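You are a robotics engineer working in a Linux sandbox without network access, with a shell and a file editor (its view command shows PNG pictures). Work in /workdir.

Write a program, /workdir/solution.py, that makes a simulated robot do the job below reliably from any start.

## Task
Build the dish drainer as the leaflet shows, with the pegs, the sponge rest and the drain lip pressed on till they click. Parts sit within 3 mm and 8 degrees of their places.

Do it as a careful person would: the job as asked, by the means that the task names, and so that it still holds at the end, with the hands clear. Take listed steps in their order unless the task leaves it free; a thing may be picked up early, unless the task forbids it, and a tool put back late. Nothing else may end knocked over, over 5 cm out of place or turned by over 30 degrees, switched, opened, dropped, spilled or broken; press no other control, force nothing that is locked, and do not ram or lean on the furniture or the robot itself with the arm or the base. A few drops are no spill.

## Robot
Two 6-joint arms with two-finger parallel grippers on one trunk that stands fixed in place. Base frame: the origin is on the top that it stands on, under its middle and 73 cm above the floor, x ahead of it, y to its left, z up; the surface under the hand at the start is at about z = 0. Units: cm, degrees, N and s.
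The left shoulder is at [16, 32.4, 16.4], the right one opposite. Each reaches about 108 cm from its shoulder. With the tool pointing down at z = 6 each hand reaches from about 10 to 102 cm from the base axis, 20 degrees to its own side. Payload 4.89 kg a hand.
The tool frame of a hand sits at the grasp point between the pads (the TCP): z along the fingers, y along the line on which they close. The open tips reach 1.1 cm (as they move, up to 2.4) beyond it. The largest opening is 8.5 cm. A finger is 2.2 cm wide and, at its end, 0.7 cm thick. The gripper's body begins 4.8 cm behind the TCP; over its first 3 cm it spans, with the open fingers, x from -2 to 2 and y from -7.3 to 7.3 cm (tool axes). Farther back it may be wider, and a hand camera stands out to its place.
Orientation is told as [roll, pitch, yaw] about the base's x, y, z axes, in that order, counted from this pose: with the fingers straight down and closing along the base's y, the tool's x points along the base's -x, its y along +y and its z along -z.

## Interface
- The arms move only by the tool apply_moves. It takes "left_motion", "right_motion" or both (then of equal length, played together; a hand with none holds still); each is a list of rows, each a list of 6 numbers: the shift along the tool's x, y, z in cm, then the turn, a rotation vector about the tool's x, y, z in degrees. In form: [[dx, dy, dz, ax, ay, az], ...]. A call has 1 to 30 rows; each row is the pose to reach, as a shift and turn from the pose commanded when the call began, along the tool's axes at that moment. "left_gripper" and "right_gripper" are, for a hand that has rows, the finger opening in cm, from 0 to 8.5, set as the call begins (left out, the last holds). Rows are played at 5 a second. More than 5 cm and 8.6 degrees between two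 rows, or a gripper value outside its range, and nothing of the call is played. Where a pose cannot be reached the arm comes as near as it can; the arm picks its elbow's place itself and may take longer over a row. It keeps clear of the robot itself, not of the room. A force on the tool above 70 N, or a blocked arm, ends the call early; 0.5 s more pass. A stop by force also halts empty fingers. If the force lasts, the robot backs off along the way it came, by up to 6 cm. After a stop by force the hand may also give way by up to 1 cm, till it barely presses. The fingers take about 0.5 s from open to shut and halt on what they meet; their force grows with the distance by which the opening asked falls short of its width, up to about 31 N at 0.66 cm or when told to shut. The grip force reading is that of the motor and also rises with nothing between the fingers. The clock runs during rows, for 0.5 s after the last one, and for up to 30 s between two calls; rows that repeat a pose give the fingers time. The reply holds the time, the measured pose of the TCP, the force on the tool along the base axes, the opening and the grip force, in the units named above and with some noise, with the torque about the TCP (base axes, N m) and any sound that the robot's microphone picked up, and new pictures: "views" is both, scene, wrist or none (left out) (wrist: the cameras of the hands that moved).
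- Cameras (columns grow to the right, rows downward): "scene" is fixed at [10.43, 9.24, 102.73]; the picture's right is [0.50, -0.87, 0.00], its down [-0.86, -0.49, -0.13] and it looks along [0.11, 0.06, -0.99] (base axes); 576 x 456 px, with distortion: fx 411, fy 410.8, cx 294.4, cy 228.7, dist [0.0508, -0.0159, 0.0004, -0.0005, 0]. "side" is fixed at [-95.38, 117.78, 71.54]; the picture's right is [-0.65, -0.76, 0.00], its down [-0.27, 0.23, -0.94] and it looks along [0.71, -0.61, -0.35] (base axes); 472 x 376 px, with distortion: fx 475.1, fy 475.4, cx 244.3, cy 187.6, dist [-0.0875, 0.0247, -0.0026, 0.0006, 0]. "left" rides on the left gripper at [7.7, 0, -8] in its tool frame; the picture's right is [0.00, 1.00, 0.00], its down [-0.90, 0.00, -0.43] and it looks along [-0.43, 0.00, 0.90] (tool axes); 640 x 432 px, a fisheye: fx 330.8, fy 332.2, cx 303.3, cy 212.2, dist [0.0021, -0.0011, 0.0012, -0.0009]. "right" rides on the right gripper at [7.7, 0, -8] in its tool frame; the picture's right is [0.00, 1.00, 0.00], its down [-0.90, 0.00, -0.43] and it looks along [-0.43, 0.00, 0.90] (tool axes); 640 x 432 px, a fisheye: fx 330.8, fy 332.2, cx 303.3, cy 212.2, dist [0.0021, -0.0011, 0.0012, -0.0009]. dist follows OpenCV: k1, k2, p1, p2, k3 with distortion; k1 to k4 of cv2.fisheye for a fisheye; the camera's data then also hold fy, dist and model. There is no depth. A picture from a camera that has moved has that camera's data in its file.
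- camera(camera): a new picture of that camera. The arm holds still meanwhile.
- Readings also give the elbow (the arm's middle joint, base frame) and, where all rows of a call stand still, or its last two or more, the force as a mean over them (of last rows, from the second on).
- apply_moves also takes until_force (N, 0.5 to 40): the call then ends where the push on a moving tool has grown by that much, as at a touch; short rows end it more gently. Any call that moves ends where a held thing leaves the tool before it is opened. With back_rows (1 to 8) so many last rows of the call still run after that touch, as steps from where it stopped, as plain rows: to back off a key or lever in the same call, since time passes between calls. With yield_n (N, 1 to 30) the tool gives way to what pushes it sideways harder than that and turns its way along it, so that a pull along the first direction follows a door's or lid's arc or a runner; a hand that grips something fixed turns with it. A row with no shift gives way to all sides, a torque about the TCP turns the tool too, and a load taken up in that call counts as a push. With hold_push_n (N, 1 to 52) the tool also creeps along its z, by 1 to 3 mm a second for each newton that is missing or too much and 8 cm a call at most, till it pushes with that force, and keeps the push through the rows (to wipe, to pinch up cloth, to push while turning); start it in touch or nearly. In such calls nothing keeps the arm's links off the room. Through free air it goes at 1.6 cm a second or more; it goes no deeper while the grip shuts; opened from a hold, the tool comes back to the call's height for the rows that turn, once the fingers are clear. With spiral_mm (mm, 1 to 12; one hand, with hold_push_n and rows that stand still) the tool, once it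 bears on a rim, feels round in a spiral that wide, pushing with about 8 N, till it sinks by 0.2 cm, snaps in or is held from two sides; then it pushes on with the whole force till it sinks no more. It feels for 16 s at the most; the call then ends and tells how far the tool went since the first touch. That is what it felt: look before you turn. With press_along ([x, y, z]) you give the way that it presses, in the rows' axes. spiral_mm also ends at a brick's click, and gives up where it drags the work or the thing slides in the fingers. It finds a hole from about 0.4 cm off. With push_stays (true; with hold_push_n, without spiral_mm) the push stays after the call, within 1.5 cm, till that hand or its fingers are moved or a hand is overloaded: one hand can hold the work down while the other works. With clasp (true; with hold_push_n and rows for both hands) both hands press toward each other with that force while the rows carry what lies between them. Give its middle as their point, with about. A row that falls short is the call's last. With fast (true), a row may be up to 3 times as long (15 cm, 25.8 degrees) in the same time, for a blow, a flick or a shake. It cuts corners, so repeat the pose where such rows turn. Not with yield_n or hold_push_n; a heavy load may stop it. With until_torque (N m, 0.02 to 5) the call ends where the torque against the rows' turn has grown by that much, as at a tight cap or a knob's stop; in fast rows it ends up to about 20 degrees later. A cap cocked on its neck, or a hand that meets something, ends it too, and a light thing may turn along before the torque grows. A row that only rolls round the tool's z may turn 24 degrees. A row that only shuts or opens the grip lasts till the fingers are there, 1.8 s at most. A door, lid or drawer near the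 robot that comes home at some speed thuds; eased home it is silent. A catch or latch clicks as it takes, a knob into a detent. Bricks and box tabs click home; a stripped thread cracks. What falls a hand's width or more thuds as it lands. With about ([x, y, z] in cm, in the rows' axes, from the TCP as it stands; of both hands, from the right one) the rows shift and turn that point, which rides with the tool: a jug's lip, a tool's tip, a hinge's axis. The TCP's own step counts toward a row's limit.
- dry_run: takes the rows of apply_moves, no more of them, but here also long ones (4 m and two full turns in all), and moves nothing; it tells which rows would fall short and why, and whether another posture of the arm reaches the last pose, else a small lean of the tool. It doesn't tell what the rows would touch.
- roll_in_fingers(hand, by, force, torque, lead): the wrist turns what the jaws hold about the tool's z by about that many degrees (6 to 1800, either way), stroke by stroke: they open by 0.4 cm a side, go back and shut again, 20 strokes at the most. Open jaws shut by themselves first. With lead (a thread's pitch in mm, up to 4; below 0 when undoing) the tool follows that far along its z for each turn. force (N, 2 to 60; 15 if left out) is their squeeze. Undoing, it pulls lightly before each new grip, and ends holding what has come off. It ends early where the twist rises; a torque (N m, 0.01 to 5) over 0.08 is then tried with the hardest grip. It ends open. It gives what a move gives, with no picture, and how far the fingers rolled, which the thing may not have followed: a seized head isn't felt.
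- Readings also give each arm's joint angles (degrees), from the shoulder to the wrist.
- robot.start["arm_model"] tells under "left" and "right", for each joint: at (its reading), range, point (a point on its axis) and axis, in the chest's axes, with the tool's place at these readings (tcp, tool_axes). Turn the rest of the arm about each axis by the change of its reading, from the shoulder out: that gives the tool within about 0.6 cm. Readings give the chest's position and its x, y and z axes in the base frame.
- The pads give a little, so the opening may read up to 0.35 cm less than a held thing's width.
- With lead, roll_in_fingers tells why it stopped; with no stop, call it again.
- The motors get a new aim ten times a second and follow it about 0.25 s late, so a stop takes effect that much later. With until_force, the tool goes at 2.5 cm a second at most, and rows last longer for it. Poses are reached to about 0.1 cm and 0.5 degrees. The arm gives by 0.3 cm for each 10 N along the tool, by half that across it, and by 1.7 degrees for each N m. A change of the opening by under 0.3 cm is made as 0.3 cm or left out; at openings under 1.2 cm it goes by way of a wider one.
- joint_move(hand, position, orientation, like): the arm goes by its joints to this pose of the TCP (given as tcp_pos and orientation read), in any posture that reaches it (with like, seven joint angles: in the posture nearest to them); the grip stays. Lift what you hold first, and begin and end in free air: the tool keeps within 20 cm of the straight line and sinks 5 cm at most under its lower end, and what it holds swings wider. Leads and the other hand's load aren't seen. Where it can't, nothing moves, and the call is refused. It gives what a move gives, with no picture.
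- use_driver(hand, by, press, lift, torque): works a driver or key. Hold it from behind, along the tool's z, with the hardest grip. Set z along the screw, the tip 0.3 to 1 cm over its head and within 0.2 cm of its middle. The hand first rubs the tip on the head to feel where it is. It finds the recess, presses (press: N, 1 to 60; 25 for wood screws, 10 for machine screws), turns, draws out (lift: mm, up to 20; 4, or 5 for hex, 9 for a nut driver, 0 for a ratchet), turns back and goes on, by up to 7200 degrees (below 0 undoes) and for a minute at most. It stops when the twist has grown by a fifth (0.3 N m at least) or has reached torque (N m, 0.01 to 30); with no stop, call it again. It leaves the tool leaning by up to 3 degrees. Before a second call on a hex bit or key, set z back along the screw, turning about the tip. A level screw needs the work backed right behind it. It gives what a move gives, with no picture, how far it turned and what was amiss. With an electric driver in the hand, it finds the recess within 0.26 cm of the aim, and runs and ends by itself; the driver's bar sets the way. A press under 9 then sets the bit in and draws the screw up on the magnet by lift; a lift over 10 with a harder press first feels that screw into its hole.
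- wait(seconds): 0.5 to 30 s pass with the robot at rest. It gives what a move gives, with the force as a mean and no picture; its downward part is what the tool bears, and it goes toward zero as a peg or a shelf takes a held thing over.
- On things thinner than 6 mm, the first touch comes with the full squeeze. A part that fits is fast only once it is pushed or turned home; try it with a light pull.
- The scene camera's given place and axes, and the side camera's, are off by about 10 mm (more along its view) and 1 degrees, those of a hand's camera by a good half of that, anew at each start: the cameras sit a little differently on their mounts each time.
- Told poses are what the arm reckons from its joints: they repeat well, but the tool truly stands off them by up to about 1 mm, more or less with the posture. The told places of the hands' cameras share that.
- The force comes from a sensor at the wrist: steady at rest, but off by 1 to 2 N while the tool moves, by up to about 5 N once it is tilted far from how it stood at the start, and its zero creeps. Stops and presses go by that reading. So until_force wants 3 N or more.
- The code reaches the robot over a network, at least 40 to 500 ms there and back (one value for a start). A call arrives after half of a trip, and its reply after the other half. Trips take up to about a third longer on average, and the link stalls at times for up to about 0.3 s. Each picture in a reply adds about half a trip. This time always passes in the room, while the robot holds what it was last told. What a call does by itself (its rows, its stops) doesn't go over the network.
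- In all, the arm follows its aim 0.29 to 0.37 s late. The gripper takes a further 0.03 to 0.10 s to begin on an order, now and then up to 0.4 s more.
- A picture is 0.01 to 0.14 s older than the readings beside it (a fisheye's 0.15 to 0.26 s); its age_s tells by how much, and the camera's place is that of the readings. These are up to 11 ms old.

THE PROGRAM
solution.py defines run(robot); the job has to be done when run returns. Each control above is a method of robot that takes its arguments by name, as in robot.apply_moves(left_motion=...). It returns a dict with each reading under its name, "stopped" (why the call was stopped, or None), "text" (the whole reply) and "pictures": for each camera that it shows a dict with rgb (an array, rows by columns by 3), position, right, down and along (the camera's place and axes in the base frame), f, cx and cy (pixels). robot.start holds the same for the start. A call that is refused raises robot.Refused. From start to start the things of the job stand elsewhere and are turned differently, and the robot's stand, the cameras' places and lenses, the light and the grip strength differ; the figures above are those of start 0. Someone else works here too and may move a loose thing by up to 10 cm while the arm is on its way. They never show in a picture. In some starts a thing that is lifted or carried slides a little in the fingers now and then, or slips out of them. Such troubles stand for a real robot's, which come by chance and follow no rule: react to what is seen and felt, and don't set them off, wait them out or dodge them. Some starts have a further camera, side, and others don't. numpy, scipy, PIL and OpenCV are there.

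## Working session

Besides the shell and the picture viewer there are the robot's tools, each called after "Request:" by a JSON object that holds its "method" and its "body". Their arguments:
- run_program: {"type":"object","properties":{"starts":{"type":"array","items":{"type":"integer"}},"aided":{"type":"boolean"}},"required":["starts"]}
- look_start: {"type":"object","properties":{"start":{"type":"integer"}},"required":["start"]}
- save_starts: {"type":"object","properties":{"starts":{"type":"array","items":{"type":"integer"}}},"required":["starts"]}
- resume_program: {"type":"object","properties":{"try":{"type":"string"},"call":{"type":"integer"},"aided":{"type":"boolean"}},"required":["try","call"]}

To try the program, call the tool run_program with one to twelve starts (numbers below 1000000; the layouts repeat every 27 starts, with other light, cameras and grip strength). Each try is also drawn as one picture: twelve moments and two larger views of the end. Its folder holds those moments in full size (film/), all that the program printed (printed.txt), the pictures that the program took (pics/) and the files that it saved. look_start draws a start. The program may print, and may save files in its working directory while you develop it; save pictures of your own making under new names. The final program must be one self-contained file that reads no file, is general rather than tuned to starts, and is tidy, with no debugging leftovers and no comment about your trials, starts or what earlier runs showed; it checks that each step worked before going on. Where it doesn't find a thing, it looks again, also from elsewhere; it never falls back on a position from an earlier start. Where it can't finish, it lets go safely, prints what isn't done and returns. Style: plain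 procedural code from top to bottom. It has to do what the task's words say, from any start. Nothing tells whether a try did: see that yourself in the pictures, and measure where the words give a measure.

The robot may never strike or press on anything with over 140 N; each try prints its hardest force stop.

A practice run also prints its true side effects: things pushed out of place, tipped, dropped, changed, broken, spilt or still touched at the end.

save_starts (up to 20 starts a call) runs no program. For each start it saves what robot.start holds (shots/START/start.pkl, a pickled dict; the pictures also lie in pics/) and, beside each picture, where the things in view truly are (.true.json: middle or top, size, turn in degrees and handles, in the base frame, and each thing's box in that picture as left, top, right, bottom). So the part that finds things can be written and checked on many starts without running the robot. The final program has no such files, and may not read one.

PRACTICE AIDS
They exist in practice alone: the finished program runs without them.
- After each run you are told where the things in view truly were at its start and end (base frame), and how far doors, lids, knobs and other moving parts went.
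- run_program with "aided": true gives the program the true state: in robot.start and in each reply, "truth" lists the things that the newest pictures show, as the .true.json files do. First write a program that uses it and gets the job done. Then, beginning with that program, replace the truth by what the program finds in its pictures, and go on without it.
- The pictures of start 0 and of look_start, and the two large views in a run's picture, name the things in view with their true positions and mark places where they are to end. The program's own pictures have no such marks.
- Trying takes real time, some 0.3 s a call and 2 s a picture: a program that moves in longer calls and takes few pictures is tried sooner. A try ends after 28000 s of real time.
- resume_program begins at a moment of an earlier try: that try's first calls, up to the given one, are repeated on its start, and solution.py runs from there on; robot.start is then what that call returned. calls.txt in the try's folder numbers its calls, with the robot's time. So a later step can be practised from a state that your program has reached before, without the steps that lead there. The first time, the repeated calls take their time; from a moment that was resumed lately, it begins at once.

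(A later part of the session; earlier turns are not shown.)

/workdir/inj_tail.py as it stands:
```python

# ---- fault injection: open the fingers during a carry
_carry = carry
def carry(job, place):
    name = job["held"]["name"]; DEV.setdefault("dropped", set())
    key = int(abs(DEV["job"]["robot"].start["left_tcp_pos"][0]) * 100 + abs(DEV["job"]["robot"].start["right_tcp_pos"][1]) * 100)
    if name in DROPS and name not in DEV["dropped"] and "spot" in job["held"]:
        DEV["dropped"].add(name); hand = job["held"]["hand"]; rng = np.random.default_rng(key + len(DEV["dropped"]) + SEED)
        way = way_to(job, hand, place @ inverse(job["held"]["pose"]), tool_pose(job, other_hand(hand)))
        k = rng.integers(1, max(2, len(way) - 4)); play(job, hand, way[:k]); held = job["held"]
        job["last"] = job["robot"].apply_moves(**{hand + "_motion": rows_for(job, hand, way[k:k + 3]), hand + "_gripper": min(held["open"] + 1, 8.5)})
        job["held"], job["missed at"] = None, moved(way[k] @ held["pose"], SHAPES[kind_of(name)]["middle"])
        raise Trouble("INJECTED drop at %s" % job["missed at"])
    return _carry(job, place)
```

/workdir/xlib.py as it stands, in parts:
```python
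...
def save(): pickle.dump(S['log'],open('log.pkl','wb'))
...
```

```bash
cd /workdir && sed -n 1790,2010p solution.py; tail -75 runs/037_start149/calls.txt | cut -c1-120; ls runs/037_start149/pics | tail -50
```

```text
    if astray and not aim_anew(job):
        raise Trouble(f"there is no way to the seat with the {name} held so")


def straighten(job, name, hand, grip):
    """A hoop has play in its holes and may lean once it is let go; closing the fingers on it sets it upright."""
    for _ in range(3):
        if tilt_of(sitting(job, name, look(job, hand))[1]) < 1.7:
            return
        glide(job, hand, place_of(job, name) @ grip["pose"])
        set_fingers(job, hand, 0)
        set_fingers(job, hand, grip["open"])


def push_home(job, name, hand, grip):
    """Press on a part that has not clicked with the tips of the shut fingers; tells whether it is down."""
    seat = place_of(job, name)
    tool = frame(moved(seat, PRESS_POINTS[kind_of(name)]) - (seat @ grip["pose"])[:3, 3]) @ seat @ grip["pose"] @ frame(-Z * fingertip(0))
    job["heard"] = ""
    set_fingers(job, hand, 0)
    glide(job, hand, raised(tool, 2.5))
    lowered(job, hand, raised(tool, -0.5))
    press(job, hand, 28)
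    down = "snap" in job["heard"] or tool_pose(job, hand)[2, 3] < tool[2, 3] + 0.15 + 0.02 * abs(grip["lean"])
    rise(job, hand, HOVER)
    return down


def return_to(job, name):
    """Bring an open hand over a part that is in its seat already; gives the grip that it would take."""
    seat = place_of(job, name)
    plan = choose(job, name, plans(job, name, seat, [seat], standing_grips(name)))
    if not plan:
        raise Trouble(f"there is no way to the {name}")
    travel(job, plan["hand"], raised(seat @ plan["pose"], HOVER), plan["open"])
    if not locate(job, "base", look(job, plan["hand"])):
        raise Trouble("the base is not where it was")
    return plan


def assemble(job, name, spot):
    """Take one part to its seat on the base, from wherever it is now, and see that it sits."""
    kind = kind_of(name)
    if job["things"][name]["on"] == "base":
        grip = return_to(job, name)
    else:
        if not job["held"]:
            fetch(job, name, spot)
        grip = dict(job["held"], pose=job["held"]["grip"])
        insert(job, "base", level(*spot, yaw_of(inverse(place_of(job, "base")) @ grip["target"])), *FITS[kind][:2])
    hand = grip["hand"]
    if kind == "hoop":
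        straighten(job, name, hand, grip)
    rise(job, hand, HOVER)
    if kind in PRESS_POINTS and name not in job["clicked"] and push_home(job, name, hand, grip):
        job["clicked"].add(name)
    check_seat(job, name, [look(job, hand)])
    if kind in PRESS_POINTS and name not in job["clicked"]:
        raise Trouble(f"the {name} does not click home")


def check_seat(job, name, views):
    """Make sure that the part is in its seat, looking again from elsewhere if these views leave a doubt; gives its pose there."""
    middle = moved(place_of(job, name), SHAPES[kind_of(name)]["middle"])
    pose = seen_in_place(job, name, views)
    if pose is None:
        pose = seen_in_place(job, name, look_around(job, middle, 24, (-60, 0, 60)))
    if pose is None:
        job["things"][name], job["missed at"] = {"on": None, "pose": None}, middle
        job["clicked"].discard(name)
        raise Trouble(f"the {name} is not in its seat")
    return pose


# ---------------------------------------------------------------- after a mishap

def draw_back(job):
    """Take the hand that moved last away from what it may be touching, and the arms apart where they hem each other in."""
    hand = job["busy"]
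    tool = tool_pose(job, hand)
    end = backed(tool, HOVER) if tool[2, 3] < 22 else tool @ frame(-Z * HOVER)
    if clearance(hand, [end], gap_of(job, hand), obstacles(job), stance(other_hand(hand), 0, 20, 56))[0] > -0.5:
        play(job, hand, straight(tool, end, 1.5) + [end])
    for hand in [hand for hand in HANDS if tool_pose(job, hand)[2, 3] > 24]:
        ends = [frame(4 * direction) @ tool_pose(job, hand) for direction in np.r_[[0 * Z], DIRECTIONS, -DIRECTIONS]]
        room = clearance(hand, ends, gap_of(job, hand), obstacles(job), tool_pose(job, other_hand(hand)), load_of(job, hand))
        if room[0] < 3:
            play(job, hand, [ends[room.argmax()]] * 2)


def aim_anew(job):
    """Find a way to its seat for the part as it is held now; tells whether there is one."""
    show_held(job)
    held, hand = job["held"], job["held"]["hand"]
    name = held["name"]
    grip = grip_of(inverse(held["pose"]), held["lean"], held["width"])
    for plan in islice(plans(job, name, held_place(job), seat_poses(job, name, held["spot"]), [grip], [hand]), 4):
        if step_aside(job, other_hand(hand), plan["parked"]):
            end = plan["target"] @ plan["pose"]
            way = way_to(job, hand, raised(end, FITS[kind_of(name)][0] + 1.5), plan["parked"])
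            if way and in_reach(job, hand, [way, [end]]):
                held["target"] = plan["target"]
                return True
    return False


def recover(job, name, spot):
    """Get back to a state from which the step can be tried anew."""
    draw_back(job)
    thing, held = job["things"][name], job["held"]
    if held or thing["on"] == "base":
        if not find_again(job, "base", place_of(job, "base")[:3, 3]):
            raise Trouble("the base is nowhere to be seen")
        if held:
            held["retry"] = "spot" in held and not held.get("retry")
            if not (held["retry"] and aim_anew(job)):
                put_back(job)
    elif thing["pose"] is None:
        find_fallen(job, name, spot, job["missed at"])
    else:
        carrier, place = carrier_of(job, name), place_of(job, name)
        if not (carrier in SIGNS and tilt_of(place) < 3 and place[2, 3] < 1 and find_again(job, carrier, place_of(job, carrier)[:3, 3])):
            find_fallen(job, name, spot, place[:3, 3])
        elif carrier != name:
            find_fallen(job, name, spot, place_of(job, name)[:3, 3])


# ---------------------------------------------------------------- the job

def begin(robot):
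    job = {"robot": robot, "last": robot.start, "busy": "right", "heard": "", "held": None, "missed at": None, "margin": 2.0,
           "hands": HANDS, "mounts": {}, "tried": [], "slid": set(), "clicked": set(), "done": {},
           "things": {name: {"on": None, "pose": None} for name in ("base", "leaflet") + LOOSE}}
    job["things"].update({name: dict(home) for name, home in HOMES.items()})
    for hand in HANDS:
        picture, camera = robot.start["pictures"][hand], np.eye(4)
        camera[:3] = np.array([picture[key] for key in ("right", "down", "along", "position")], float).T
        job["mounts"][hand] = inverse(tool_pose(job, hand)) @ frame(camera[:3, 3], as_row(camera)[3:])
    return job


def take_stock(job):
    """Find what stands tall and the base, learn how the cameras sit, and then find the parts."""
    views = first_looks(job)
    recognise(job, ("pack", "stand"), views, {})
    if "base" in survey(job, ("base", "leaflet"), list(views)):
        raise Trouble("the base is nowhere to be seen")
    job["hands"] = [hand for hand in HANDS[::-1] if calibrate_camera(job, hand)
                    or not survey(job, ["base"], []) and calibrate_camera(job, hand)]
    if not job["hands"]:
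        raise Trouble("the base cannot be made out")
    missing = survey(job, LOOSE, views)
    if missing:
        raise Trouble(f"the {missing[0]} is nowhere to be seen")
    job["margin"] = 0.5


def fill_seat(job, names, spot):
    """Get one of these like parts into that seat, with several tries; one that is hard to take gives way to the next."""
    failures, name, trouble = dict.fromkeys(names, 0), names[0], None
    for _ in range(12):
        try:
            if trouble:
                print(f"Trying again, as {trouble}.")
                recover(job, name, spot)
            if not job["held"] and job["things"][name]["on"] != "base":
                name = min(names, key=lambda each: (failures[each] // 3, each != name))
            assemble(job, name, spot)
            job["done"][name] = spot
            return
        except Lost:
            raise
        except Trouble as error:
            trouble = error
            failures[name] += name in located(job)
    raise trouble


def build(job):
    """The leaflet's steps in their order; of like seats the one farthest from the arms' feet comes first."""
    for kind in FITS:
        for spot in sorted(SEATS[kind], key=lambda spot: -np.linalg.norm(moved(place_of(job, "base"), spot) - list(FEET.values()), axis=1).min()):
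            if spot not in job["done"].values():
                fill_seat(job, [name for name in job["things"] if kind_of(name) == kind and name not in job["done"]], spot)


def review(job):
    """Look the finished drainer over, and see to any part that has left its seat or leans."""
    views = look_around(job, moved(place_of(job, "base"), 4 * Z), 32, (-70, 0, 70), job["busy"])
    for name, spot in list(job["done"].items()):
        try:
            if tilt_of(check_seat(job, name, views)) < 2.5 or kind_of(name) != "hoop":
                continue
        except Trouble:
            del job["done"][name]
            find_fallen(job, name, spot, job["missed at"])
        fill_seat(job, [name], spot)


def let_go(job):
    """Return a part that is still held, or else put it on a free place, and take both hands clear."""
    for means in (put_back, lay_down):
        with suppress(Trouble, job["robot"].Refused):
            if job["held"]:
                means(job)
    for hand in (job["busy"], other_hand(job["busy"])):
        with suppress(Trouble, job["robot"].Refused):
            park(job, hand)


def run(robot):
    job = begin(robot)
    try:
        take_stock(job)
        build(job)
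        review(job)
        print("The dish drainer is built.")
    except (Trouble, robot.Refused) as error:
        left = [name for kind in FITS for name in job["things"] if kind_of(name) == kind and name not in job["done"]]
        print(f"Stopped, as {error}. Not fitted: {', '.join(left) or 'nothing'}.")
    let_go(job)
343 1073.1 s apply_moves
344 1075.2 s apply_moves
345 1077.1 s apply_moves
346 1078.2 s apply_moves
347 1080.0 s dry_run
348 1083.3 s apply_moves
349 1084.4 s apply_moves
350 1085.9 s apply_moves
351 1089.8 s apply_moves
352 1090.9 s apply_moves
353 1093.0 s apply_moves
354 1095.1 s apply_moves
355 1099.7 s apply_moves
356 1100.8 s apply_moves
357 1102.8 s apply_moves
358 1104.1 s apply_moves
359 1106.5 s apply_moves
360 1109.6 s apply_moves
361 1112.1 s apply_moves
362 1114.2 s apply_moves
363 1116.1 s apply_moves
364 1117.2 s apply_moves
365 1119.1 s dry_run
366 1122.4 s apply_moves
367 1123.4 s apply_moves
368 1124.9 s apply_moves
369 1128.8 s apply_moves
370 1129.8 s apply_moves
371 1131.9 s apply_moves
372 1134.0 s apply_moves
373 1138.2 s apply_moves
374 1139.3 s apply_moves
375 1141.3 s apply_moves
376 1142.6 s apply_moves
377 1144.8 s apply_moves
378 1147.9 s apply_moves
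379 1149.0 s apply_moves
380 1151.8 s apply_moves
381 1153.9 s apply_moves
382 1155.8 s apply_moves
383 1156.9 s apply_moves
384 1163.2 s apply_moves
385 1169.1 s apply_moves
386 1170.2 s apply_moves
387 1173.8 s apply_moves
388 1174.8 s apply_moves
389 1178.5 s apply_moves
390 1179.5 s apply_moves
391 1188.7 s apply_moves
392 1190.8 s apply_moves
393 1191.0 s dry_run
394 1196.1 s apply_moves
395 1197.2 s apply_moves
396 1198.6 s apply_moves
397 1202.5 s apply_moves
398 1203.6 s apply_moves
399 1205.9 s apply_moves
400 1208.0 s apply_moves
401 1212.4 s apply_moves
402 1213.5 s apply_moves
403 1215.4 s apply_moves
404 1216.7 s apply_moves
405 1218.7 s apply_moves
406 1222.8 s apply_moves
407 1225.3 s apply_moves
408 1227.4 s apply_moves
409 1229.3 s apply_moves
410 1230.3 s apply_moves
411 1235.2 s apply_moves
412 1236.3 s apply_moves
413 1240.3 s apply_moves
414 1241.4 s apply_moves
415 1245.5 s apply_moves
416 1246.6 s apply_moves
417 1260.8 s apply_moves
369_right.json
369_right.png
371_right.json
371_right.png
376_left.json
376_left.png
379_left.json
379_left.png
383_left.json
383_left.png
392_left.json
392_left.png
395_left.json
395_left.png
398_left.json
398_left.png
402_left.json
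402_left.png
410_left.json
410_left.png
414_left.json
414_left.png
417_left.json
417_left.png
421_left.json
421_left.png
426_left.json
426_left.png
430_left.json
430_left.png
433_right.json
433_right.png
435_right.json
435_right.png
437_right.json
437_right.png
443_left.json
443_left.png
446_left.json
446_left.png
450_left.json
450_left.png
458_left.json
458_left.png
460_left.json
460_left.png
462_left.json
462_left.png
464_left.json
464_left.png
```

```bash
cd /workdir && cat runs/037_start149/pics/426_left.json; echo; head -5 runs/037_start149/calls.txt; cat mk.py; sed -n 712,790p solution.py; sed -n 1443,1497p solution.py; grep -n "PRESS_POINTS =" solution.py; grep -n "PROBES =" solution.py
```

```text
{"position": [11.8, 9.92, 21.36], "right": [0.9275, 0.3738, -0.0011], "down": [0.3383, -0.8386, 0.427], "along": [0.1587, -0.3964, -0.9043], "f": 330.8, "cx": 303.3, "cy": 212.2, "fy": 332.2, "dist": [0.0021, -0.0011, 0.0012, -0.0009], "model": "fisheye", "age_s": 0.211}
1 3.7 s apply_moves
2 4.8 s apply_moves
3 7.5 s apply_moves
4 8.6 s apply_moves
5 12.0 s apply_moves
"""mk.py            -> dev build;  mk.py RUN PART -> dev build resuming at that part;  mk.py final -> clean build"""
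import os,sys,glob,pickle,base64
src=''.join(open(f).read() for f in sorted(glob.glob('/workdir/src/*.py')))
if sys.argv[1:]!=['final']:
    tail=open('/workdir/tail.py').read()
    if len(sys.argv)>2:
        D=pickle.load(open(sorted(glob.glob(f'/workdir/runs/{sys.argv[1]}*/log.pkl'),key=len)[0],'rb'))
        c,n,st=[s for s in D['states'] if s[1]==sys.argv[2]][int(sys.argv[3]) if len(sys.argv)>3 else 0]
        tail=tail.replace('STATE = None',f'STATE = {base64.b64encode(pickle.dumps(st))!r}; DEV["calls"] = {c}'); print('resume at call',c)
    src+=tail
    if os.environ.get('DROPS'): src+=f"\nDROPS = {os.environ['DROPS'].split(',')!r}; SEED = {os.environ.get('SEED',0)}\n"+open('/workdir/inj_tail.py').read()
    if os.environ.get('EXTRA'): src+=open('/workdir/'+os.environ['EXTRA']).read()
compile(src,'solution.py','exec'); open('/workdir/solution.py','w').write(src)


# ---------------------------------------------------------------- moving and looking

def rows_for(job, hand, poses):
    """The rows that lead through the poses; their turns run on past half a circle."""
    back, rows = inverse(tool_pose(job, hand)), [np.zeros(6)]
    for pose in poses:
        row = as_row(back @ pose)
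        if np.linalg.norm(row[3:] - rows[-1][3:]) > 180:
            row[3:] -= 360 * unit(row[3:])
        rows.append(row)
    return np.array(rows[1:]).tolist()


def play(job, hand, poses, gap=None, **options):
    """Move through the poses; returns why the robot stopped early, or None."""
    if gap is not None:
        options[hand + "_gripper"] = float(gap)
    for first in range(0, max(len(poses) - 1, 1), 29):
        if first and distance_between(tool_pose(job, hand), poses[first]) > 1:
            return "out of reach"
        options[hand + "_motion"] = rows_for(job, hand, poses[first:first + 30])
        job["last"], job["busy"] = job["robot"].apply_moves(**options), hand
        job["heard"] += str(job["last"].get("heard", ""))
        held, stopped = job["held"], job["last"]["stopped"]
        if held and gap_of(job, held["hand"]) < max(held["width"] / 2, held["width"] - 1):
            passed = np.argmin([distance_between(pose, tool_pose(job, hand)) for pose in poses])
            tool = poses[max(passed - 2, 0)] if hand == held["hand"] else tool_pose(job, held["hand"])
            job["held"], job["missed at"] = None, moved(tool @ held["pose"], SHAPES[kind_of(held["name"])]["middle"])
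            raise Trouble(f"the {held['name']} slipped out of the fingers")
        if stopped:
            return stopped
    return None


def follow(job, hand, poses, gap=None):
    """Move through the poses and make sure that the last one is reached."""
    stopped = play(job, hand, poses, gap)
    miss = as_row(inverse(poses[-1]) @ tool_pose(job, hand))
    if stopped or np.linalg.norm(miss[:3]) > 1 or np.linalg.norm(miss[3:]) > 3:
        raise Trouble(f"the {hand} hand did not get through: {stopped or 'out of reach'}")


def glide(job, hand, end, step=1.5):
    follow(job, hand, straight(tool_pose(job, hand), end, step) + [end] * 2)


def rise(job, hand, height):
    end = raised(tool_pose(job, hand), height)
    play(job, hand, straight(tool_pose(job, hand), end, 1.5) + [end])


def lowered(job, hand, goal, force=4, step=0.25):
    """Go down to the pose slowly; tells whether something was touched on the way."""
    return bool(play(job, hand, straight(tool_pose(job, hand), goal, step) + [goal] * 2, until_force=force))


def press(job, hand, force, rows=8, **options):
    """Push straight down with this force."""
    tool = tool_pose(job, hand)
    return play(job, hand, [tool] * rows, hold_push_n=force, press_along=(-tool[2, :3]).tolist(), **options)


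def set_fingers(job, hand, gap):
    if play(job, hand, [tool_pose(job, hand)] * 3, gap):
        play(job, hand, [tool_pose(job, hand)] * 3, gap)


def in_reach(job, hand, ways):
    """Whether the robot's own dry run passes these ways, one after the other."""
    poses = [pose for way in ways for pose in way[::-1][::len(way) // 12 + 1][::-1]]
    try:
        return "short" not in job["robot"].dry_run(**{hand + "_motion": rows_for(job, hand, poses)})["text"]
    except job["robot"].Refused:
        return False


def way_to(job, hand, end, other_tool, gap=0):
PECKS = sorted(((0.12 * i, 0.14 * j + 0.07 * (i % 2)) for i in range(-3, 4) for j in range(-5, 6)),
               key=lambda spot: np.hypot(2 * spot[0], spot[1]))[:49]


def grasp(job, name, plan, place, rested):
    """Shut the fingers on the part at that place, which centres it; rested is a pose in which this grip can set it down."""
    hand, earlier_hold, job["held"] = plan["hand"], job["held"], None
    set_fingers(job, hand, 0)
    if abs(gap_of(job, hand) - plan["width"]) > 0.25:
        job["held"] = earlier_hold
        set_fingers(job, hand, plan["open"])
        raise Trouble(f"the grip on the {name} failed")
    offset = as_row(inverse(tool_pose(job, hand)) @ place @ plan["pose"]) * (1, 0, 1, 0, 1, 0)
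    job["held"] = dict(plan, name=name, rested=rested, grip=plan["pose"], pose=frame(offset[:3], offset[3:]) @ inverse(plan["pose"]))
    job["things"][name] = {"on": None, "pose": None}


def way_out(job, hand):
    """The way up for a part that lay: straight, or first aside where it would catch under something."""
    tool, ways = tool_pose(job, hand), []
    for reach, heading in [(0, 0), *product((3, 6), range(0, 360, 45))]:
        drawn = frame(moved(level(0, 0, 0.5, heading), X * reach)) @ tool
        way = straight(tool, drawn, 1) + straight(drawn, raised(drawn, 11), 1)
        room = clearance(hand, way, gap_of(job, hand), obstacles(job), tool_pose(job, other_hand(hand)), load_of(job, hand))
        ways.append((np.minimum(room, 0).sum() - 0.15 * reach, way))
    return best_of(ways)[1]


def pick(job, name, plan):
    """Take the part and lift it clear."""
    hand, carrier = plan["hand"], carrier_of(job, name)
    travel(job, hand, backed(place_of(job, name) @ plan["pose"], HOVER), plan["open"])
    if not locate(job, carrier, look(job, hand)):
        raise Trouble(f"the {carrier} is not where it was")
    grip = place_of(job, name) @ plan["pose"]
    follow(job, hand, straight(tool_pose(job, hand), backed(grip, HOVER - 1)))
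    lowered(job, hand, grip, 6, 0.4)
    if distance_between(tool_pose(job, hand), grip) > 0.4 or not locate(job, carrier, look(job, hand), 0.3):
        raise Trouble(f"the {name} is not between the fingers")
    grasp(job, name, plan, place_of(job, name), place_of(job, name))
    if tilt_of(job["held"]["rested"]) > 35:
        follow(job, hand, way_out(job, hand))
    else:
        glide(job, hand, raised(tool_pose(job, hand), LIFT))


def carry(job, place):
    travel(job, job["held"]["hand"], place @ inverse(job["held"]["pose"]))


def release(job, on, pose):
    held, job["held"] = job["held"], None
    job["things"][held["name"]] = {"on": on, "pose": pose}
    set_fingers(job, held["hand"], held["open"])

1440:PRESS_POINTS = {"lip": (0, 1.73, 0.85), "rest": (0, 0, 1.2), "peg": (0, 0, 11.8)}
1442:PROBES = (0, 0, 0.3, -0.3, 0.6, -0.6, 0.9, -0.9)
```

```bash
cd /workdir && python - <<'E'
from PIL import Image, ImageDraw
ims=[Image.open(f'runs/037_start149/pics/{n}.png').convert('RGB') for n in ['414_left','417_left','421_left','426_left','430_left','458_left']]
W,H=ims[0].size
s=Image.new('RGB',(W*3,H*2))
for i,im in enumerate(ims): s.paste(im,((i%3)*W,(i//3)*H))
s.save('v/a.png')
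E
```

```text
(no output)
```

View /workdir/v/a.png

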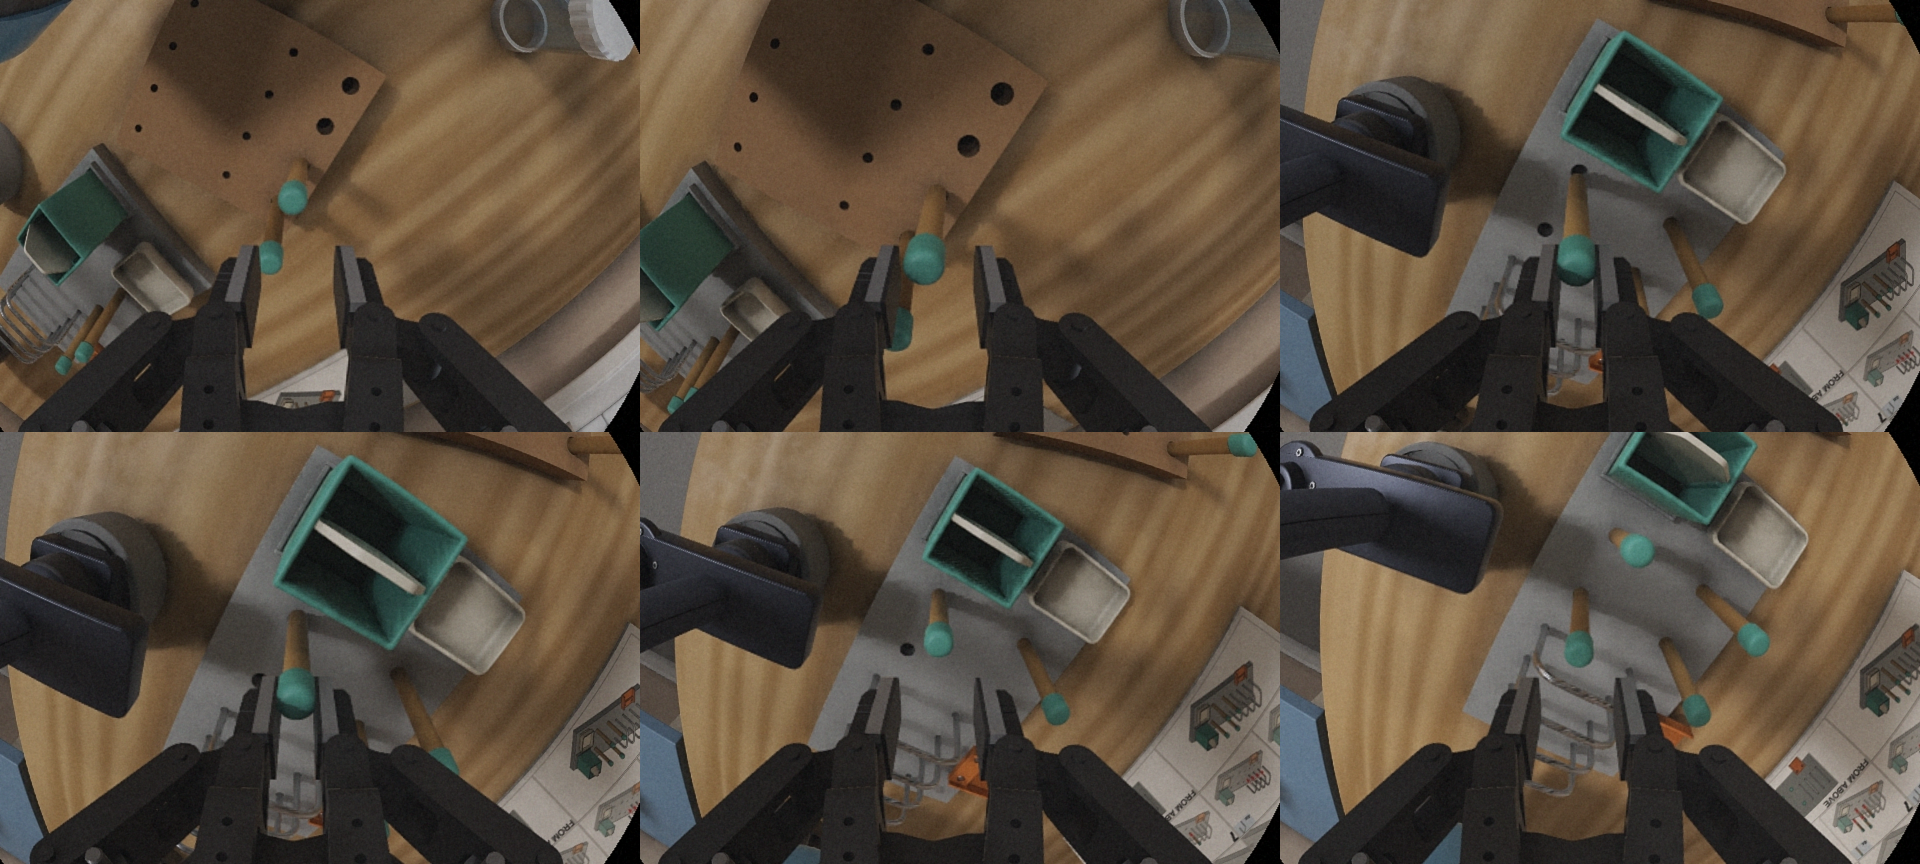

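```bash
cd /workdir && cat cl.py; cat tail.py; cat chk.py; sed -n 113,135p solution.py; sed -n 255,345p solution.py; sed -n 405,438p solution.py; sed -n 1005,1036p solution.py; sed -n 1233,1262p solution.py
```

```text
from show import *
import json
def cview(f):
    d=json.load(open(f[:-3]+'json')); C=np.eye(4); C[:3]=np.array([d[k] for k in('right','down','along','position')],float).T; C=frame(C[:3,3],as_row(C)[3:])
    v=make_view(dict(d,rgb=cv2.imread(f)[...,::-1]),C@inverse(NOMINAL),NOMINAL); v['hand']=f.split('_')[-1][:-4]; v['hidden']=[(v['tool'],gripper_solids(8.5))]; v['call']=int(f.split('/')[-1][:3]); return v
def cviews(run,a,b): return [cview(f) for f in sorted(glob.glob(f'/workdir/runs/{run}/pics/*.png')) if f.endswith(('left.png','right.png')) and a<=int(f.split('/')[-1][:3])<=b]
def tp(s,n):
    try: return true_pose(s,n)
    except KeyError: return None
def cjob(s,names):
    job={'things':{n:{'on':None,'pose':tp(s,n) if n in names else None} for n in ('base','leaflet')+LOOSE}}; job['things'].update({n:dict(h) for n,h in HOMES.items()}); return job


# ================================================================ DEVELOPMENT TAIL
import pickle, time, base64, traceback, copy
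np.set_printoptions(precision=2, suppress=True, linewidth=190)
DEV = {"log": [], "calls": 0, "states": [], "stack": [], "job": None}
STATE = None
DEV["lines"] = []
def P(*a): DEV["lines"].append(f"[{DEV['calls']:3d} {DEV['job']['last']['time_s'] if DEV['job'] else 0:6.1f}] " + " ".join(map(str, a)))
class Counting:
    def __init__(s, r): s.r = r; s.start = r.start; s.Refused = r.Refused
    def __getattr__(s, n):
        f = getattr(s.r, n)
        def g(**k):
            DEV["calls"] += 1
            r = f(**k)
            if "truth" in r and r["truth"]: DEV["truth"] = r["truth"]
            if n == "dry_run": DEV["dry"] = r["text"]
            if n == "apply_moves":
                h = "left" if "left_motion" in k else "right"
                opts = {a: b for a, b in k.items() if not a.endswith("_motion") and a not in ("views", "press_along")}
                if r["stopped"] or r.get("heard") or "reach" in r["text"] or set(opts) - {h + "_gripper"} or opts.get(h + "_gripper") == 0:
                    P("   ", h[0], opts, "p", r[h + "_tcp_pos"], "F", r.get(h + "_mean force", r[h + "_wrist_force"]), "gap", r[h + "_finger_gap"], "|", (r["stopped"] or "")[:170], "heard " + str(r["heard"]) if r.get("heard") else "", "OUT-OF-REACH " + r["text"][max(0, r["text"].find("out of reach") - 60):][:260].replace("\n", " ") if "out of reach" in r["text"] else "")
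            return r
        return g
def snap(job): return copy.deepcopy({k: v for k, v in job.items() if k not in ("robot", "last")})
def wrap(name, before=None, after=None):
    if name not in globals(): return
    f = globals()[name]
    def g(*a, **k):
        if before: before(*a, **k)
        DEV["stack"].append(name)
        try: r = f(*a, **k)
        except Trouble as e:
            if not hasattr(e, "told"): e.told = 1; P("TROUBLE", DEV.get("part"), "in", name, e)
            raise
        finally: DEV["stack"].pop()
        if after: after(r, *a, **k)
        return r
    globals()[name] = g
def flat(p): return None if p is None else np.r_[p[:3, 3], yaw_of(p), tilt_of(p)]
def after_look(v, job, hand):
    pic = job["last"]["pictures"][hand]
    DEV["log"].append(dict(call=DEV["calls"], tag="/".join(DEV["stack"][-2:]) + " " + DEV.get("part", ""), cam=hand, pic={k: x for k, x in pic.items() if k != "rgb"}, mount=job["mounts"][hand], last={k: x for k, x in job["last"].items() if k not in ("pictures", "text")}, state=snap(job)))
    v["entry"] = DEV["log"][-1]; v["entry"]["truth"] = job["last"].get("truth")
def before_assemble(job, name, *a):
    DEV["part"] = name; DEV["states"].append((DEV["calls"], name, snap(job))); P("=====", name, "cpu %.0f" % time.process_time())
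def before_held(job, view): DEV["held0"] = job["held"]["pose"]
def after_held(r, job, view):
    held, r, name = DEV["held0"], job["held"]["pose"], job["held"]["name"]
    view["entry"].update(held0=held, held=r, name=name)
    P("  held", as_row(r @ inverse(held)), "tip", r[:3, 3] - held[:3, 3], "sup %.2f %d" % support([dict(view, hidden=view["hidden"][:2])], SHAPES[kind_of(name)], view["tool"] @ r))
    if job["last"].get("truth"):
        k = kind_of(name); b = BULK[k][0]; mid = moved(view["tool"] @ held, (b[0] + b[1]) / 2)
        c = [t for t in job["last"]["truth"] if t["name"].endswith(k)]
        if c:
            t = min(c, key=lambda t: np.linalg.norm(t["centre"] - mid)); d = view["tool"][:3, :3].T @ (t["centre"] - mid)
            P("  TRUE-prior (tool axes)", d, "tilt", t["tilt"], "prior tilt %.1f" % tilt_of(view["tool"] @ held), "SLID" if np.abs(d).max() > 0.3 or t["tilt"] > 3 else "")
def after_sitting(r, job, name, view):
    view["entry"].setdefault("located", {})[name] = place_of(job, name) @ r[1]
    P("  sitting", name, "%.2f" % r[0], as_row(r[1]))
CENTRES = {"lip": (0, 0, 0.8), "rest": (0, 0, 1.4), "holder": (0, 0, 4.3), "divider": (0, 0, 5.1), "hoop": (0, 0, 4.45), "peg": (0, 0, 5.9)}
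def verdict(job):
    job["last"] = job["robot"].apply_moves(left_motion=[[0] * 6], views="both"); T = job["last"].get("truth")
    if not T: return
    b = [t for t in T if t["name"] == "drainer base"]
    if not b: return P("END no base in truth")
    B = level(*b[0]["centre"][:2], 0, b[0]["yaw"]); out = []
    for k, spots in SEATS.items():
        for sp in spots:
            m = moved(B, np.add(sp, CENTRES[k])); c = [t for t in T if t["name"].endswith(k)]
            t = min(c, key=lambda t: np.linalg.norm(t["centre"] - m)) if c else None
            out.append(k[:2] + ("?" if t is None else "%.0f" % (10 * np.linalg.norm(t["centre"] - m)) + ("/%d" % t["tilt"] if t["tilt"] > 1 else "")))
    P("END mm", " ".join(out))
def before_locate(job, name, *a): DEV["was"] = job["things"][name]["pose"]
def after_locate(r, job, name, view, *a):
    now = job["things"][name]["pose"]; view["entry"].setdefault("located", {})[name] = now
    P("  locate", name, r, flat(now), "moved", as_row(inverse(DEV["was"]) @ now)[[0, 1, 5]], "sup %.2f %d" % support([veiled(job, view, name)], ensemble(job, name)[0], now))
wrap("look", after=after_look)
wrap("assemble", before_assemble)
wrap("measure_held", before_held, after_held)
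wrap("sitting", after=after_sitting)
wrap("in_reach", after=lambda r, *a: r or P("  NOT IN REACH", DEV["dry"][:200]))
wrap("ribbing", after=lambda r, *a: P("  ribs %.0f" % (1000 * r)))
wrap("locate", before_locate, after_locate)
wrap("find", after=lambda r, job, name, views: P("  find", name, "%.2f" % r[0], flat(r[1])))
wrap("find_leaflet", after=lambda r, views: P("  find leaflet %.2f" % r[0], flat(r[1])))
wrap("calibrate_camera", after=lambda r, job, hand: P("  mount", r, hand, as_row(job["mounts"][hand]), "base", flat(place_of(job, "base"))))
wrap("pick", lambda job, name, plan: P("  pick", name, plan["hand"], "lean", plan["lean"], "w", plan["width"], "cost %.1f" % plan["cost"]))
wrap("hunt", after=lambda r, job, name, views, spot, *a: P("  hunt", name, spot, "%.2f" % r[0], flat(r[1]), "mid", moved(r[1], CENTRES[kind_of(name)]), "true", [(t["centre"], t["tilt"]) for t in DEV.get("truth", []) if t["name"].endswith(kind_of(name)) and np.linalg.norm(t["centre"] - moved(r[1], CENTRES[kind_of(name)])) < 6]))
def after_study(r, job, *a):
    k = kind_of(job["held"]["name"]); m = moved(held_place(job), CENTRES[k]); P("  study", as_row(job["held"]["pose"] @ job["held"]["grip"]), "true-mid", [(t["centre"] - m, t["tilt"]) for t in DEV.get("truth", []) if t["name"].endswith(k) and np.linalg.norm(t["centre"] - m) < 3], "tilt %.1f" % tilt_of(held_place(job)))
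wrap("study_held", after=after_study)
for n in ("recover", "find_fallen", "take_lying", "hand_over", "shift", "put_back", "slide_out", "push_home", "review", "aim_anew", "show_held", "let_go", "return_to"): wrap(n, (lambda n: lambda *a: P("  >>", n, "STEP" if n in ("take_lying", "slide_out", "shift", "put_back", "push_home", "return_to") else "", "cpu %.0f" % time.process_time()))(n))
for n in ("insert", "align", "travel", "follow", "survey", "inspect_holder", "straighten", "first_looks", "look_from", "check_seat", "fetch"): wrap(n)
exec(open_extra) if (open_extra := globals().get("EXTRA")) else None
_begin = begin
def begin(robot):
    if STATE:
        job = pickle.loads(base64.b64decode(STATE)); job.update(robot=robot, last=robot.start); job.setdefault("slid", set()); globals()["take_stock"] = lambda job: None
    else: job = _begin(robot)
    DEV["job"] = job; return job
_run = run
def run(robot):
    try: _run(Counting(robot)); verdict(DEV["job"])
    except Exception: print(traceback.format_exc()[-700:])
    finally:
        P("END cpu %.0f" % time.process_time())
        open("full.txt", "w").write("\n".join(DEV["lines"])); print("\n".join([l[:130] for l in DEV["lines"] if "TROUBLE" in l or "END" in l or "STEP" in l or "blocked" in l][-18:]))
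        pickle.dump({"log": DEV["log"], "states": DEV["states"]}, open("log.pkl", "wb"))
import sys,numpy as np
from scipy.optimize import minimize_scalar
SE={"lip":[(-8.7,-9.13,2.8)],"rest":[(12.3,-4.5,3.35)],"holder":[(12.2,4.8,6.25)],"divider":[(12.2,4.8,7.35)],"hoop":[(u,1.5,5.0) for u in(-13.8,-10.4,-7,-3.6)],"peg":[(u,v,6.5) for u in(.3,5.8) for v in(4.5,-4)]}
for l in open(sys.argv[1]):
    s,r=l.split(' ',1); it=[x.split() for x in r.split('|')]; b=np.array(it[0][1:],float)
    def ev(yaw):
        c,n=np.cos(np.radians(yaw)),np.sin(np.radians(yaw)); out=[]
        for k,*v in it[1:]:
            v=np.array(v,float); d=v[:2]-b[:2]; p=np.array([c*d[0]+n*d[1],-n*d[0]+c*d[1],v[2]])
            e=np.linalg.norm(p-np.array(SE[k]),axis=1); m=360 if k=='lip' else 180
            out.append((k,e.argmin(),e.min(),0 if k=='peg' else abs((v[3]-b[3]+m/2)%m-m/2)))
        return out
    y=minimize_scalar(lambda y:sum(o[2]**2 for o in ev(y)),bounds=(b[3]-.5,b[3]+.5),method='bounded').x
    o=ev(y); print(s,'seats filled',len({(a,i) for a,i,_,_ in o}),'worst %.1f mm'%(10*max(x[2] for x in o)),max(o,key=lambda x:x[2])[0],'worst turn',max(x[3] for x in o))
    edges = np.concatenate(edges)
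    return {"edges": edges, "solids": list(solids), "middle": (edges[:, :3].min(0) + edges[:, :3].max(0)) / 2}


# ---------------------------------------------------------------- cameras

def make_view(picture, tool, mount):
    """A hand camera's picture, with the frames of the tool and the camera."""
    return {"image": cv2.GaussianBlur(picture["rgb"].astype(np.float32), (0, 0), 0.7),
            "tool": tool, "camera": tool @ mount, "hidden": [], "cache": {},
            "focal": np.array([picture["f"], picture["fy"]]),
            "centre": np.array([picture["cx"], picture["cy"]]), "dist": picture["dist"]}


def project(view, points):
    local = (points - view["camera"][:3, 3]) @ view["camera"][:3, :3]
    off_axis = np.hypot(local[..., 0], local[..., 1]) + 1e-9
    angle = np.arctan2(off_axis, local[..., 2])
    bent = angle * np.polyval(np.r_[view["dist"][3::-1], 1], np.minimum(angle, 1.3) ** 2)
    return local[..., :2] * (bent / off_axis)[..., None] * view["focal"] + view["centre"]


def sample(image, pixels):
                 [box(0, 0, 0.22, 3, 8.38, 8.82)] + [box(0, y, 0.22, 0.22, 0, 7.4) for y in (4.2, -4.2)])


def peg_shape():
    return shape([rod((0, 0, 0.2), (0, 0, 10), 0.59, 0.5), rod((0, 0, 10.3), (0, 0, 11.4), 0.77, 0.2),
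                  ring(0, 0, 10.2, 0.77, 1, 16), ring(0, 0, 11.52, 0.77, -1, 16), ring(0, 0, 0, 0.59, 1)],
                 [box(0, 0, 0.62, 0.62, 10.2, 11.5)])


def joined(members):
    """One shape from (shape, offset) pairs."""
    return shape([model["edges"] + np.r_[offset, np.zeros(7)] for model, offset in members],
                 [solid + offset for model, offset in members for solid in model["solids"]])


def block_shape(y, half_x, half_y, height):
    return shape([rim(0, y, z, half_x, half_y, step=0.6) for z in (0, height)], [box(0, y, half_x, half_y, 0, height)])


def leaflet_shape():
    corners = [(-21, -9.65, 0), (21, -9.65, 0), (21, 5.5, 26.4), (-21, 5.5, 26.4), (-21, -9.65, 0)]
    return shape([line(a, b, step=1.0) for a, b in zip(corners, corners[1:])])


SHAPES = {"base": base_shape(), "lip": lip_shape(), "rest": rest_shape(), "holder": holder_shape(),
          "divider": divider_shape(), "hoop": hoop_shape(), "peg": peg_shape(), "leaflet": leaflet_shape(),
          "pack": block_shape(-6.4, 7.5, 8.35, 3.18), "stand": block_shape(0, 2.5, 3.2, 2.4)}

# Boxes that a hand has to keep out of.
BULK = {"base": [box(0, 0, 16, 9, 0, 2), box(12.2, 4.8, 3.2, 3.2, 2, 2.9)], "lip": [box(0, 0, 2.7, 2.85, 0, 1.6)],
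        "rest": [box(0, 0, 2.8, 3.7, 0, 2.7)], "holder": [box(0, 0, 2.8, 2.8, 0, 8.5)],
        "divider": [box(0, 0, 0.2, half, 0, top) for half, top in ((1.8, 10), (2.45, 9))], "peg": [box(0, 0, 0.7, 0.7, 0, 11.8)],
        "hoop": [box(0, 0, 0.3, half, 0, top) for half, top in ((2.9, 8.88), (3.6, 8.6), (4.1, 8.1), (4.5, 7.4))],
        "pack": SHAPES["pack"]["solids"], "stand": SHAPES["stand"]["solids"],
        "leaflet": [box(0, 0.76 * k + 0.15, 21, 9.5 - 0.76 * k, 0, 2.65 * k + 2.65) for k in range(10)]}


def fingertip(gap):
    """How far the finger tips reach beyond the TCP at this opening."""
    return np.sqrt(5.75 ** 2 - (gap / 2 - 0.55) ** 2) - 3.3


def gripper_solids(gap):
    tip, half = fingertip(gap), gap / 2
    solids = [box(0, 0, 3.8, 4.3, -17, -6.8)]
    for side in (1, -1):
        solids += [box(0, side * (half + 0.4), 1.15, 0.45, tip - 3.8, tip + 0.05),
                   box(0, side * (half + 0.8), 1.2, 0.8, tip - 3.8, tip - 1.7),
                   box(0, side * (half + 1.6), 2.0, 1.65, -9.4, tip - 3.7)]
    return solids


# ---------------------------------------------------------------- fitting shapes to pictures

ON_TABLE = (1, 1, 0, 0, 0, 10)


def best_of(found):
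    """Of (merit, pose) pairs the one with the most merit."""
    return max(found, key=lambda item: item[0], default=(0, None))


def support(views, model, pose):
    """The share of the model's visible edge points that lie on an edge of the picture, and their number."""
    hits = []
    for view in views:
        matches = match_edges(view, model, pose, 2.5)
        hits.append((np.abs(misfit(view, matches, pose)) < 0.9) * np.minimum(1, 2 * matches[3]))
    hits = np.concatenate(hits)
    return hits.sum() / (len(hits) + 10), len(hits)


def refine(views, model, start, slack=ON_TABLE, reaches=(4, 2.5, 2), pivot=None):
    """Fit the pose; slack is how far it may be off, in cm and degrees in the pivot's frame (else upright, at the model)."""
    pivot = frame(start[:3, 3]) if pivot is None else pivot
    within = inverse(pivot) @ start

    def posed(x):
        return pivot @ frame(x[:3] * slack[:3], x[3:] * slack[3:]) @ within

    def residuals(x):
        pose = posed(x)
        errors = np.concatenate([misfit(v, m, pose) * m[3] for v, m in zip(views, matches)]) * 4 / reach
        return np.r_[np.sign(errors) * np.sqrt(np.log1p(errors ** 2) * 20 / (len(errors) + 10)), x]

    x = np.zeros(6)
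    for reach in reaches:
        matches = [match_edges(view, model, posed(x), reach) for view in views]
        x = least_squares(residuals, x, max_nfev=20).x
    return posed(x)



def settle(views, model, pose, slack=(0.4, 0.4, 0.4, 6, 6, 6), pivot=None, burden=lambda poses: 0):
    """Shake a pose by its slack about the pivot (else its middle), less and less, and keep what fits best for its burden."""
    def centre():
        return pose @ frame(model["middle"]) if pivot is None else pivot

    for share in (1, 0.7, 0.5, 0.35, 0.2, 0.12):
        shakes, rows = np.tile(np.eye(4), (800, 1, 1)), RANDOM.normal(0, share, (799, 6)) * slack
        shakes[1:, :3, :3], shakes[1:, :3, 3] = Rotation.from_rotvec(rows[:, 3:], degrees=True).as_matrix(), rows[:, :3]
        poses = centre() @ shakes @ inverse(centre()) @ pose
        fits = np.mean([likeness(view, model, pose, poses, 0.7 * slack[0] * share) for view in views], 0)
        pose = poses[(fits - burden(poses)).argmax()]
    return refine(views, model, pose, np.multiply(slack, 0.6), (3, 2.5, 2), centre())


def calibrate(views, mount, base):
    """Fit a hand camera's mount and the base's pose together to several views of the base."""
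    def residuals(x):
        for view in views:
            view["camera"] = view["tool"] @ mount @ frame(x[:3], x[3:6])
        pose = base @ level(x[6], x[7], 0, x[8])
        return np.concatenate([misfit(v, m, pose) * m[3] for v, m in zip(views, matches)] + [0.3 * x[:6]])

    x = np.zeros(9)
    poses = [view["base"] for view in views]
    for reach in (3, 3, 2, 2):
        matches = [match_edges(view, SHAPES["base"], pose, reach) for view, pose in zip(views, poses)]
        x = least_squares(residuals, x, loss="soft_l1" if reach > 2 else "cauchy", f_scale=0.5).x
        residuals(x)
        poses = [base @ level(x[6], x[7], 0, x[8])] * len(views)
    return mount @ frame(x[:3], x[3:6]), poses[0]




def calibrate_camera(job, hand):
    """Look at the base from several sides to learn how the hand's camera really sits; tells whether that worked."""
    base, model, views = place_of(job, "base"), SHAPES["base"], []
    middle = moved(base, (-2, 0, 2))
    for roll, pitch, distance, aside in ((-90, 10, 28, 9), (-25, 25, 35, -9), (-25, 15, 28, 11), (40, 0, 27, -9), (110, 10, 29, 0)):
        ends = [aimed(job, hand, middle, distance + more, roll + turn, pitch + lean) @ frame(Y * aside)
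                for more in (0, 5, 12) for lean in (0, -15, 15, -30) for turn in (0, 20, -20)]
        for view in look_from(job, hand, ends):
            view = veiled(job, view, "base")
            fits = [refine([view], model, pose, np.full(6, 1.5), (5, 4, 2.5, 2)) for height in np.arange(-2, 2.1, 0.8)
                    for _, pose in search(view, model, raised(base, height), 3.5, np.arange(-3, 4), 0.25, keep=1)]
            fit, view["base"] = best_of((support([view], model, pose)[0], pose) for pose in fits)
            views += [view] * int(fit > 0.55)
    if len(views) < 3:
        return False
    mount, base = calibrate(views, job["mounts"][hand], base)
    if min(support([view], model, base)[0] for view in views) < 0.45:
        return False
    job["mounts"][hand], job["things"]["base"]["pose"] = mount, base
    return True


def locate(job, name, view, reach=1.5):
    """Fit a thing near where it was last seen; tells whether it is there. The farther off, the clearer it has to be."""
    view, (model, _), guess = veiled(job, view, name), ensemble(job, name), place_of(job, name)
    found = search(view, model, guess, reach, np.arange(-8, 9, 2), 0.15, keep=3)
    for start in [guess] + echoes(name, best_of(found + [(0, guess)])[1])[1:]:
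        pose = refine([view], model, start, reaches=(6, 4, 2.5, 2))
        found.append((support([view], model, pose)[0], pose))
    merit, pose = best_of((fit - min(0.33 + 0.15 * distance_between(guess, pose), 0.48), pose) for fit, pose in found)
                       for tip, span, step in ((0, 1, 1), (22, 360, 60), (45, 360, 30), (68, 360, 20), (90, 180, 12))
                       for yaw in range(0, span, step)])


def patch_of(kind):
    points = SHAPES[kind]["edges"][:, :3]
    return points[points[:, 2] > (10.1 if kind == "peg" else -1)]


def clearness(views, kind, pose):
    """How clearly the views show a part in this pose, by its edges and its colour."""
    fit = support(views, SHAPES[kind], pose)[0]
    if kind not in COLOURS:
        return fit
    return fit * min(1, 2 * max(colour_shares(view, COLOURS[kind], [moved(pose, patch_of(kind))])[0] for view in views))


def sitting(job, name, view):
    """How clearly the picture shows the part in its seat, and its pose there, counted from the seat."""
    view, seat, kind = veiled(job, view, name), place_of(job, name), kind_of(name)
    poses = [refine([view], SHAPES[kind], seat @ frame(turn=Y * lean), IN_SEAT[kind], (8, 5, 3, 2), seat)
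             for lean in (np.arange(-4.5, 4.6, 1.5) if kind == "hoop" else [0])]
    return best_of((clearness([view], kind, pose), inverse(seat) @ pose) for pose in poses)


def seen_in_place(job, name, views):
    """The part's pose, counted from its seat, if one of the views shows it there; else None."""
    fit, pose = best_of(sitting(job, name, view) for view in views if locate(job, carrier_of(job, name), view))
    return pose if fit > 0.42 else None
```

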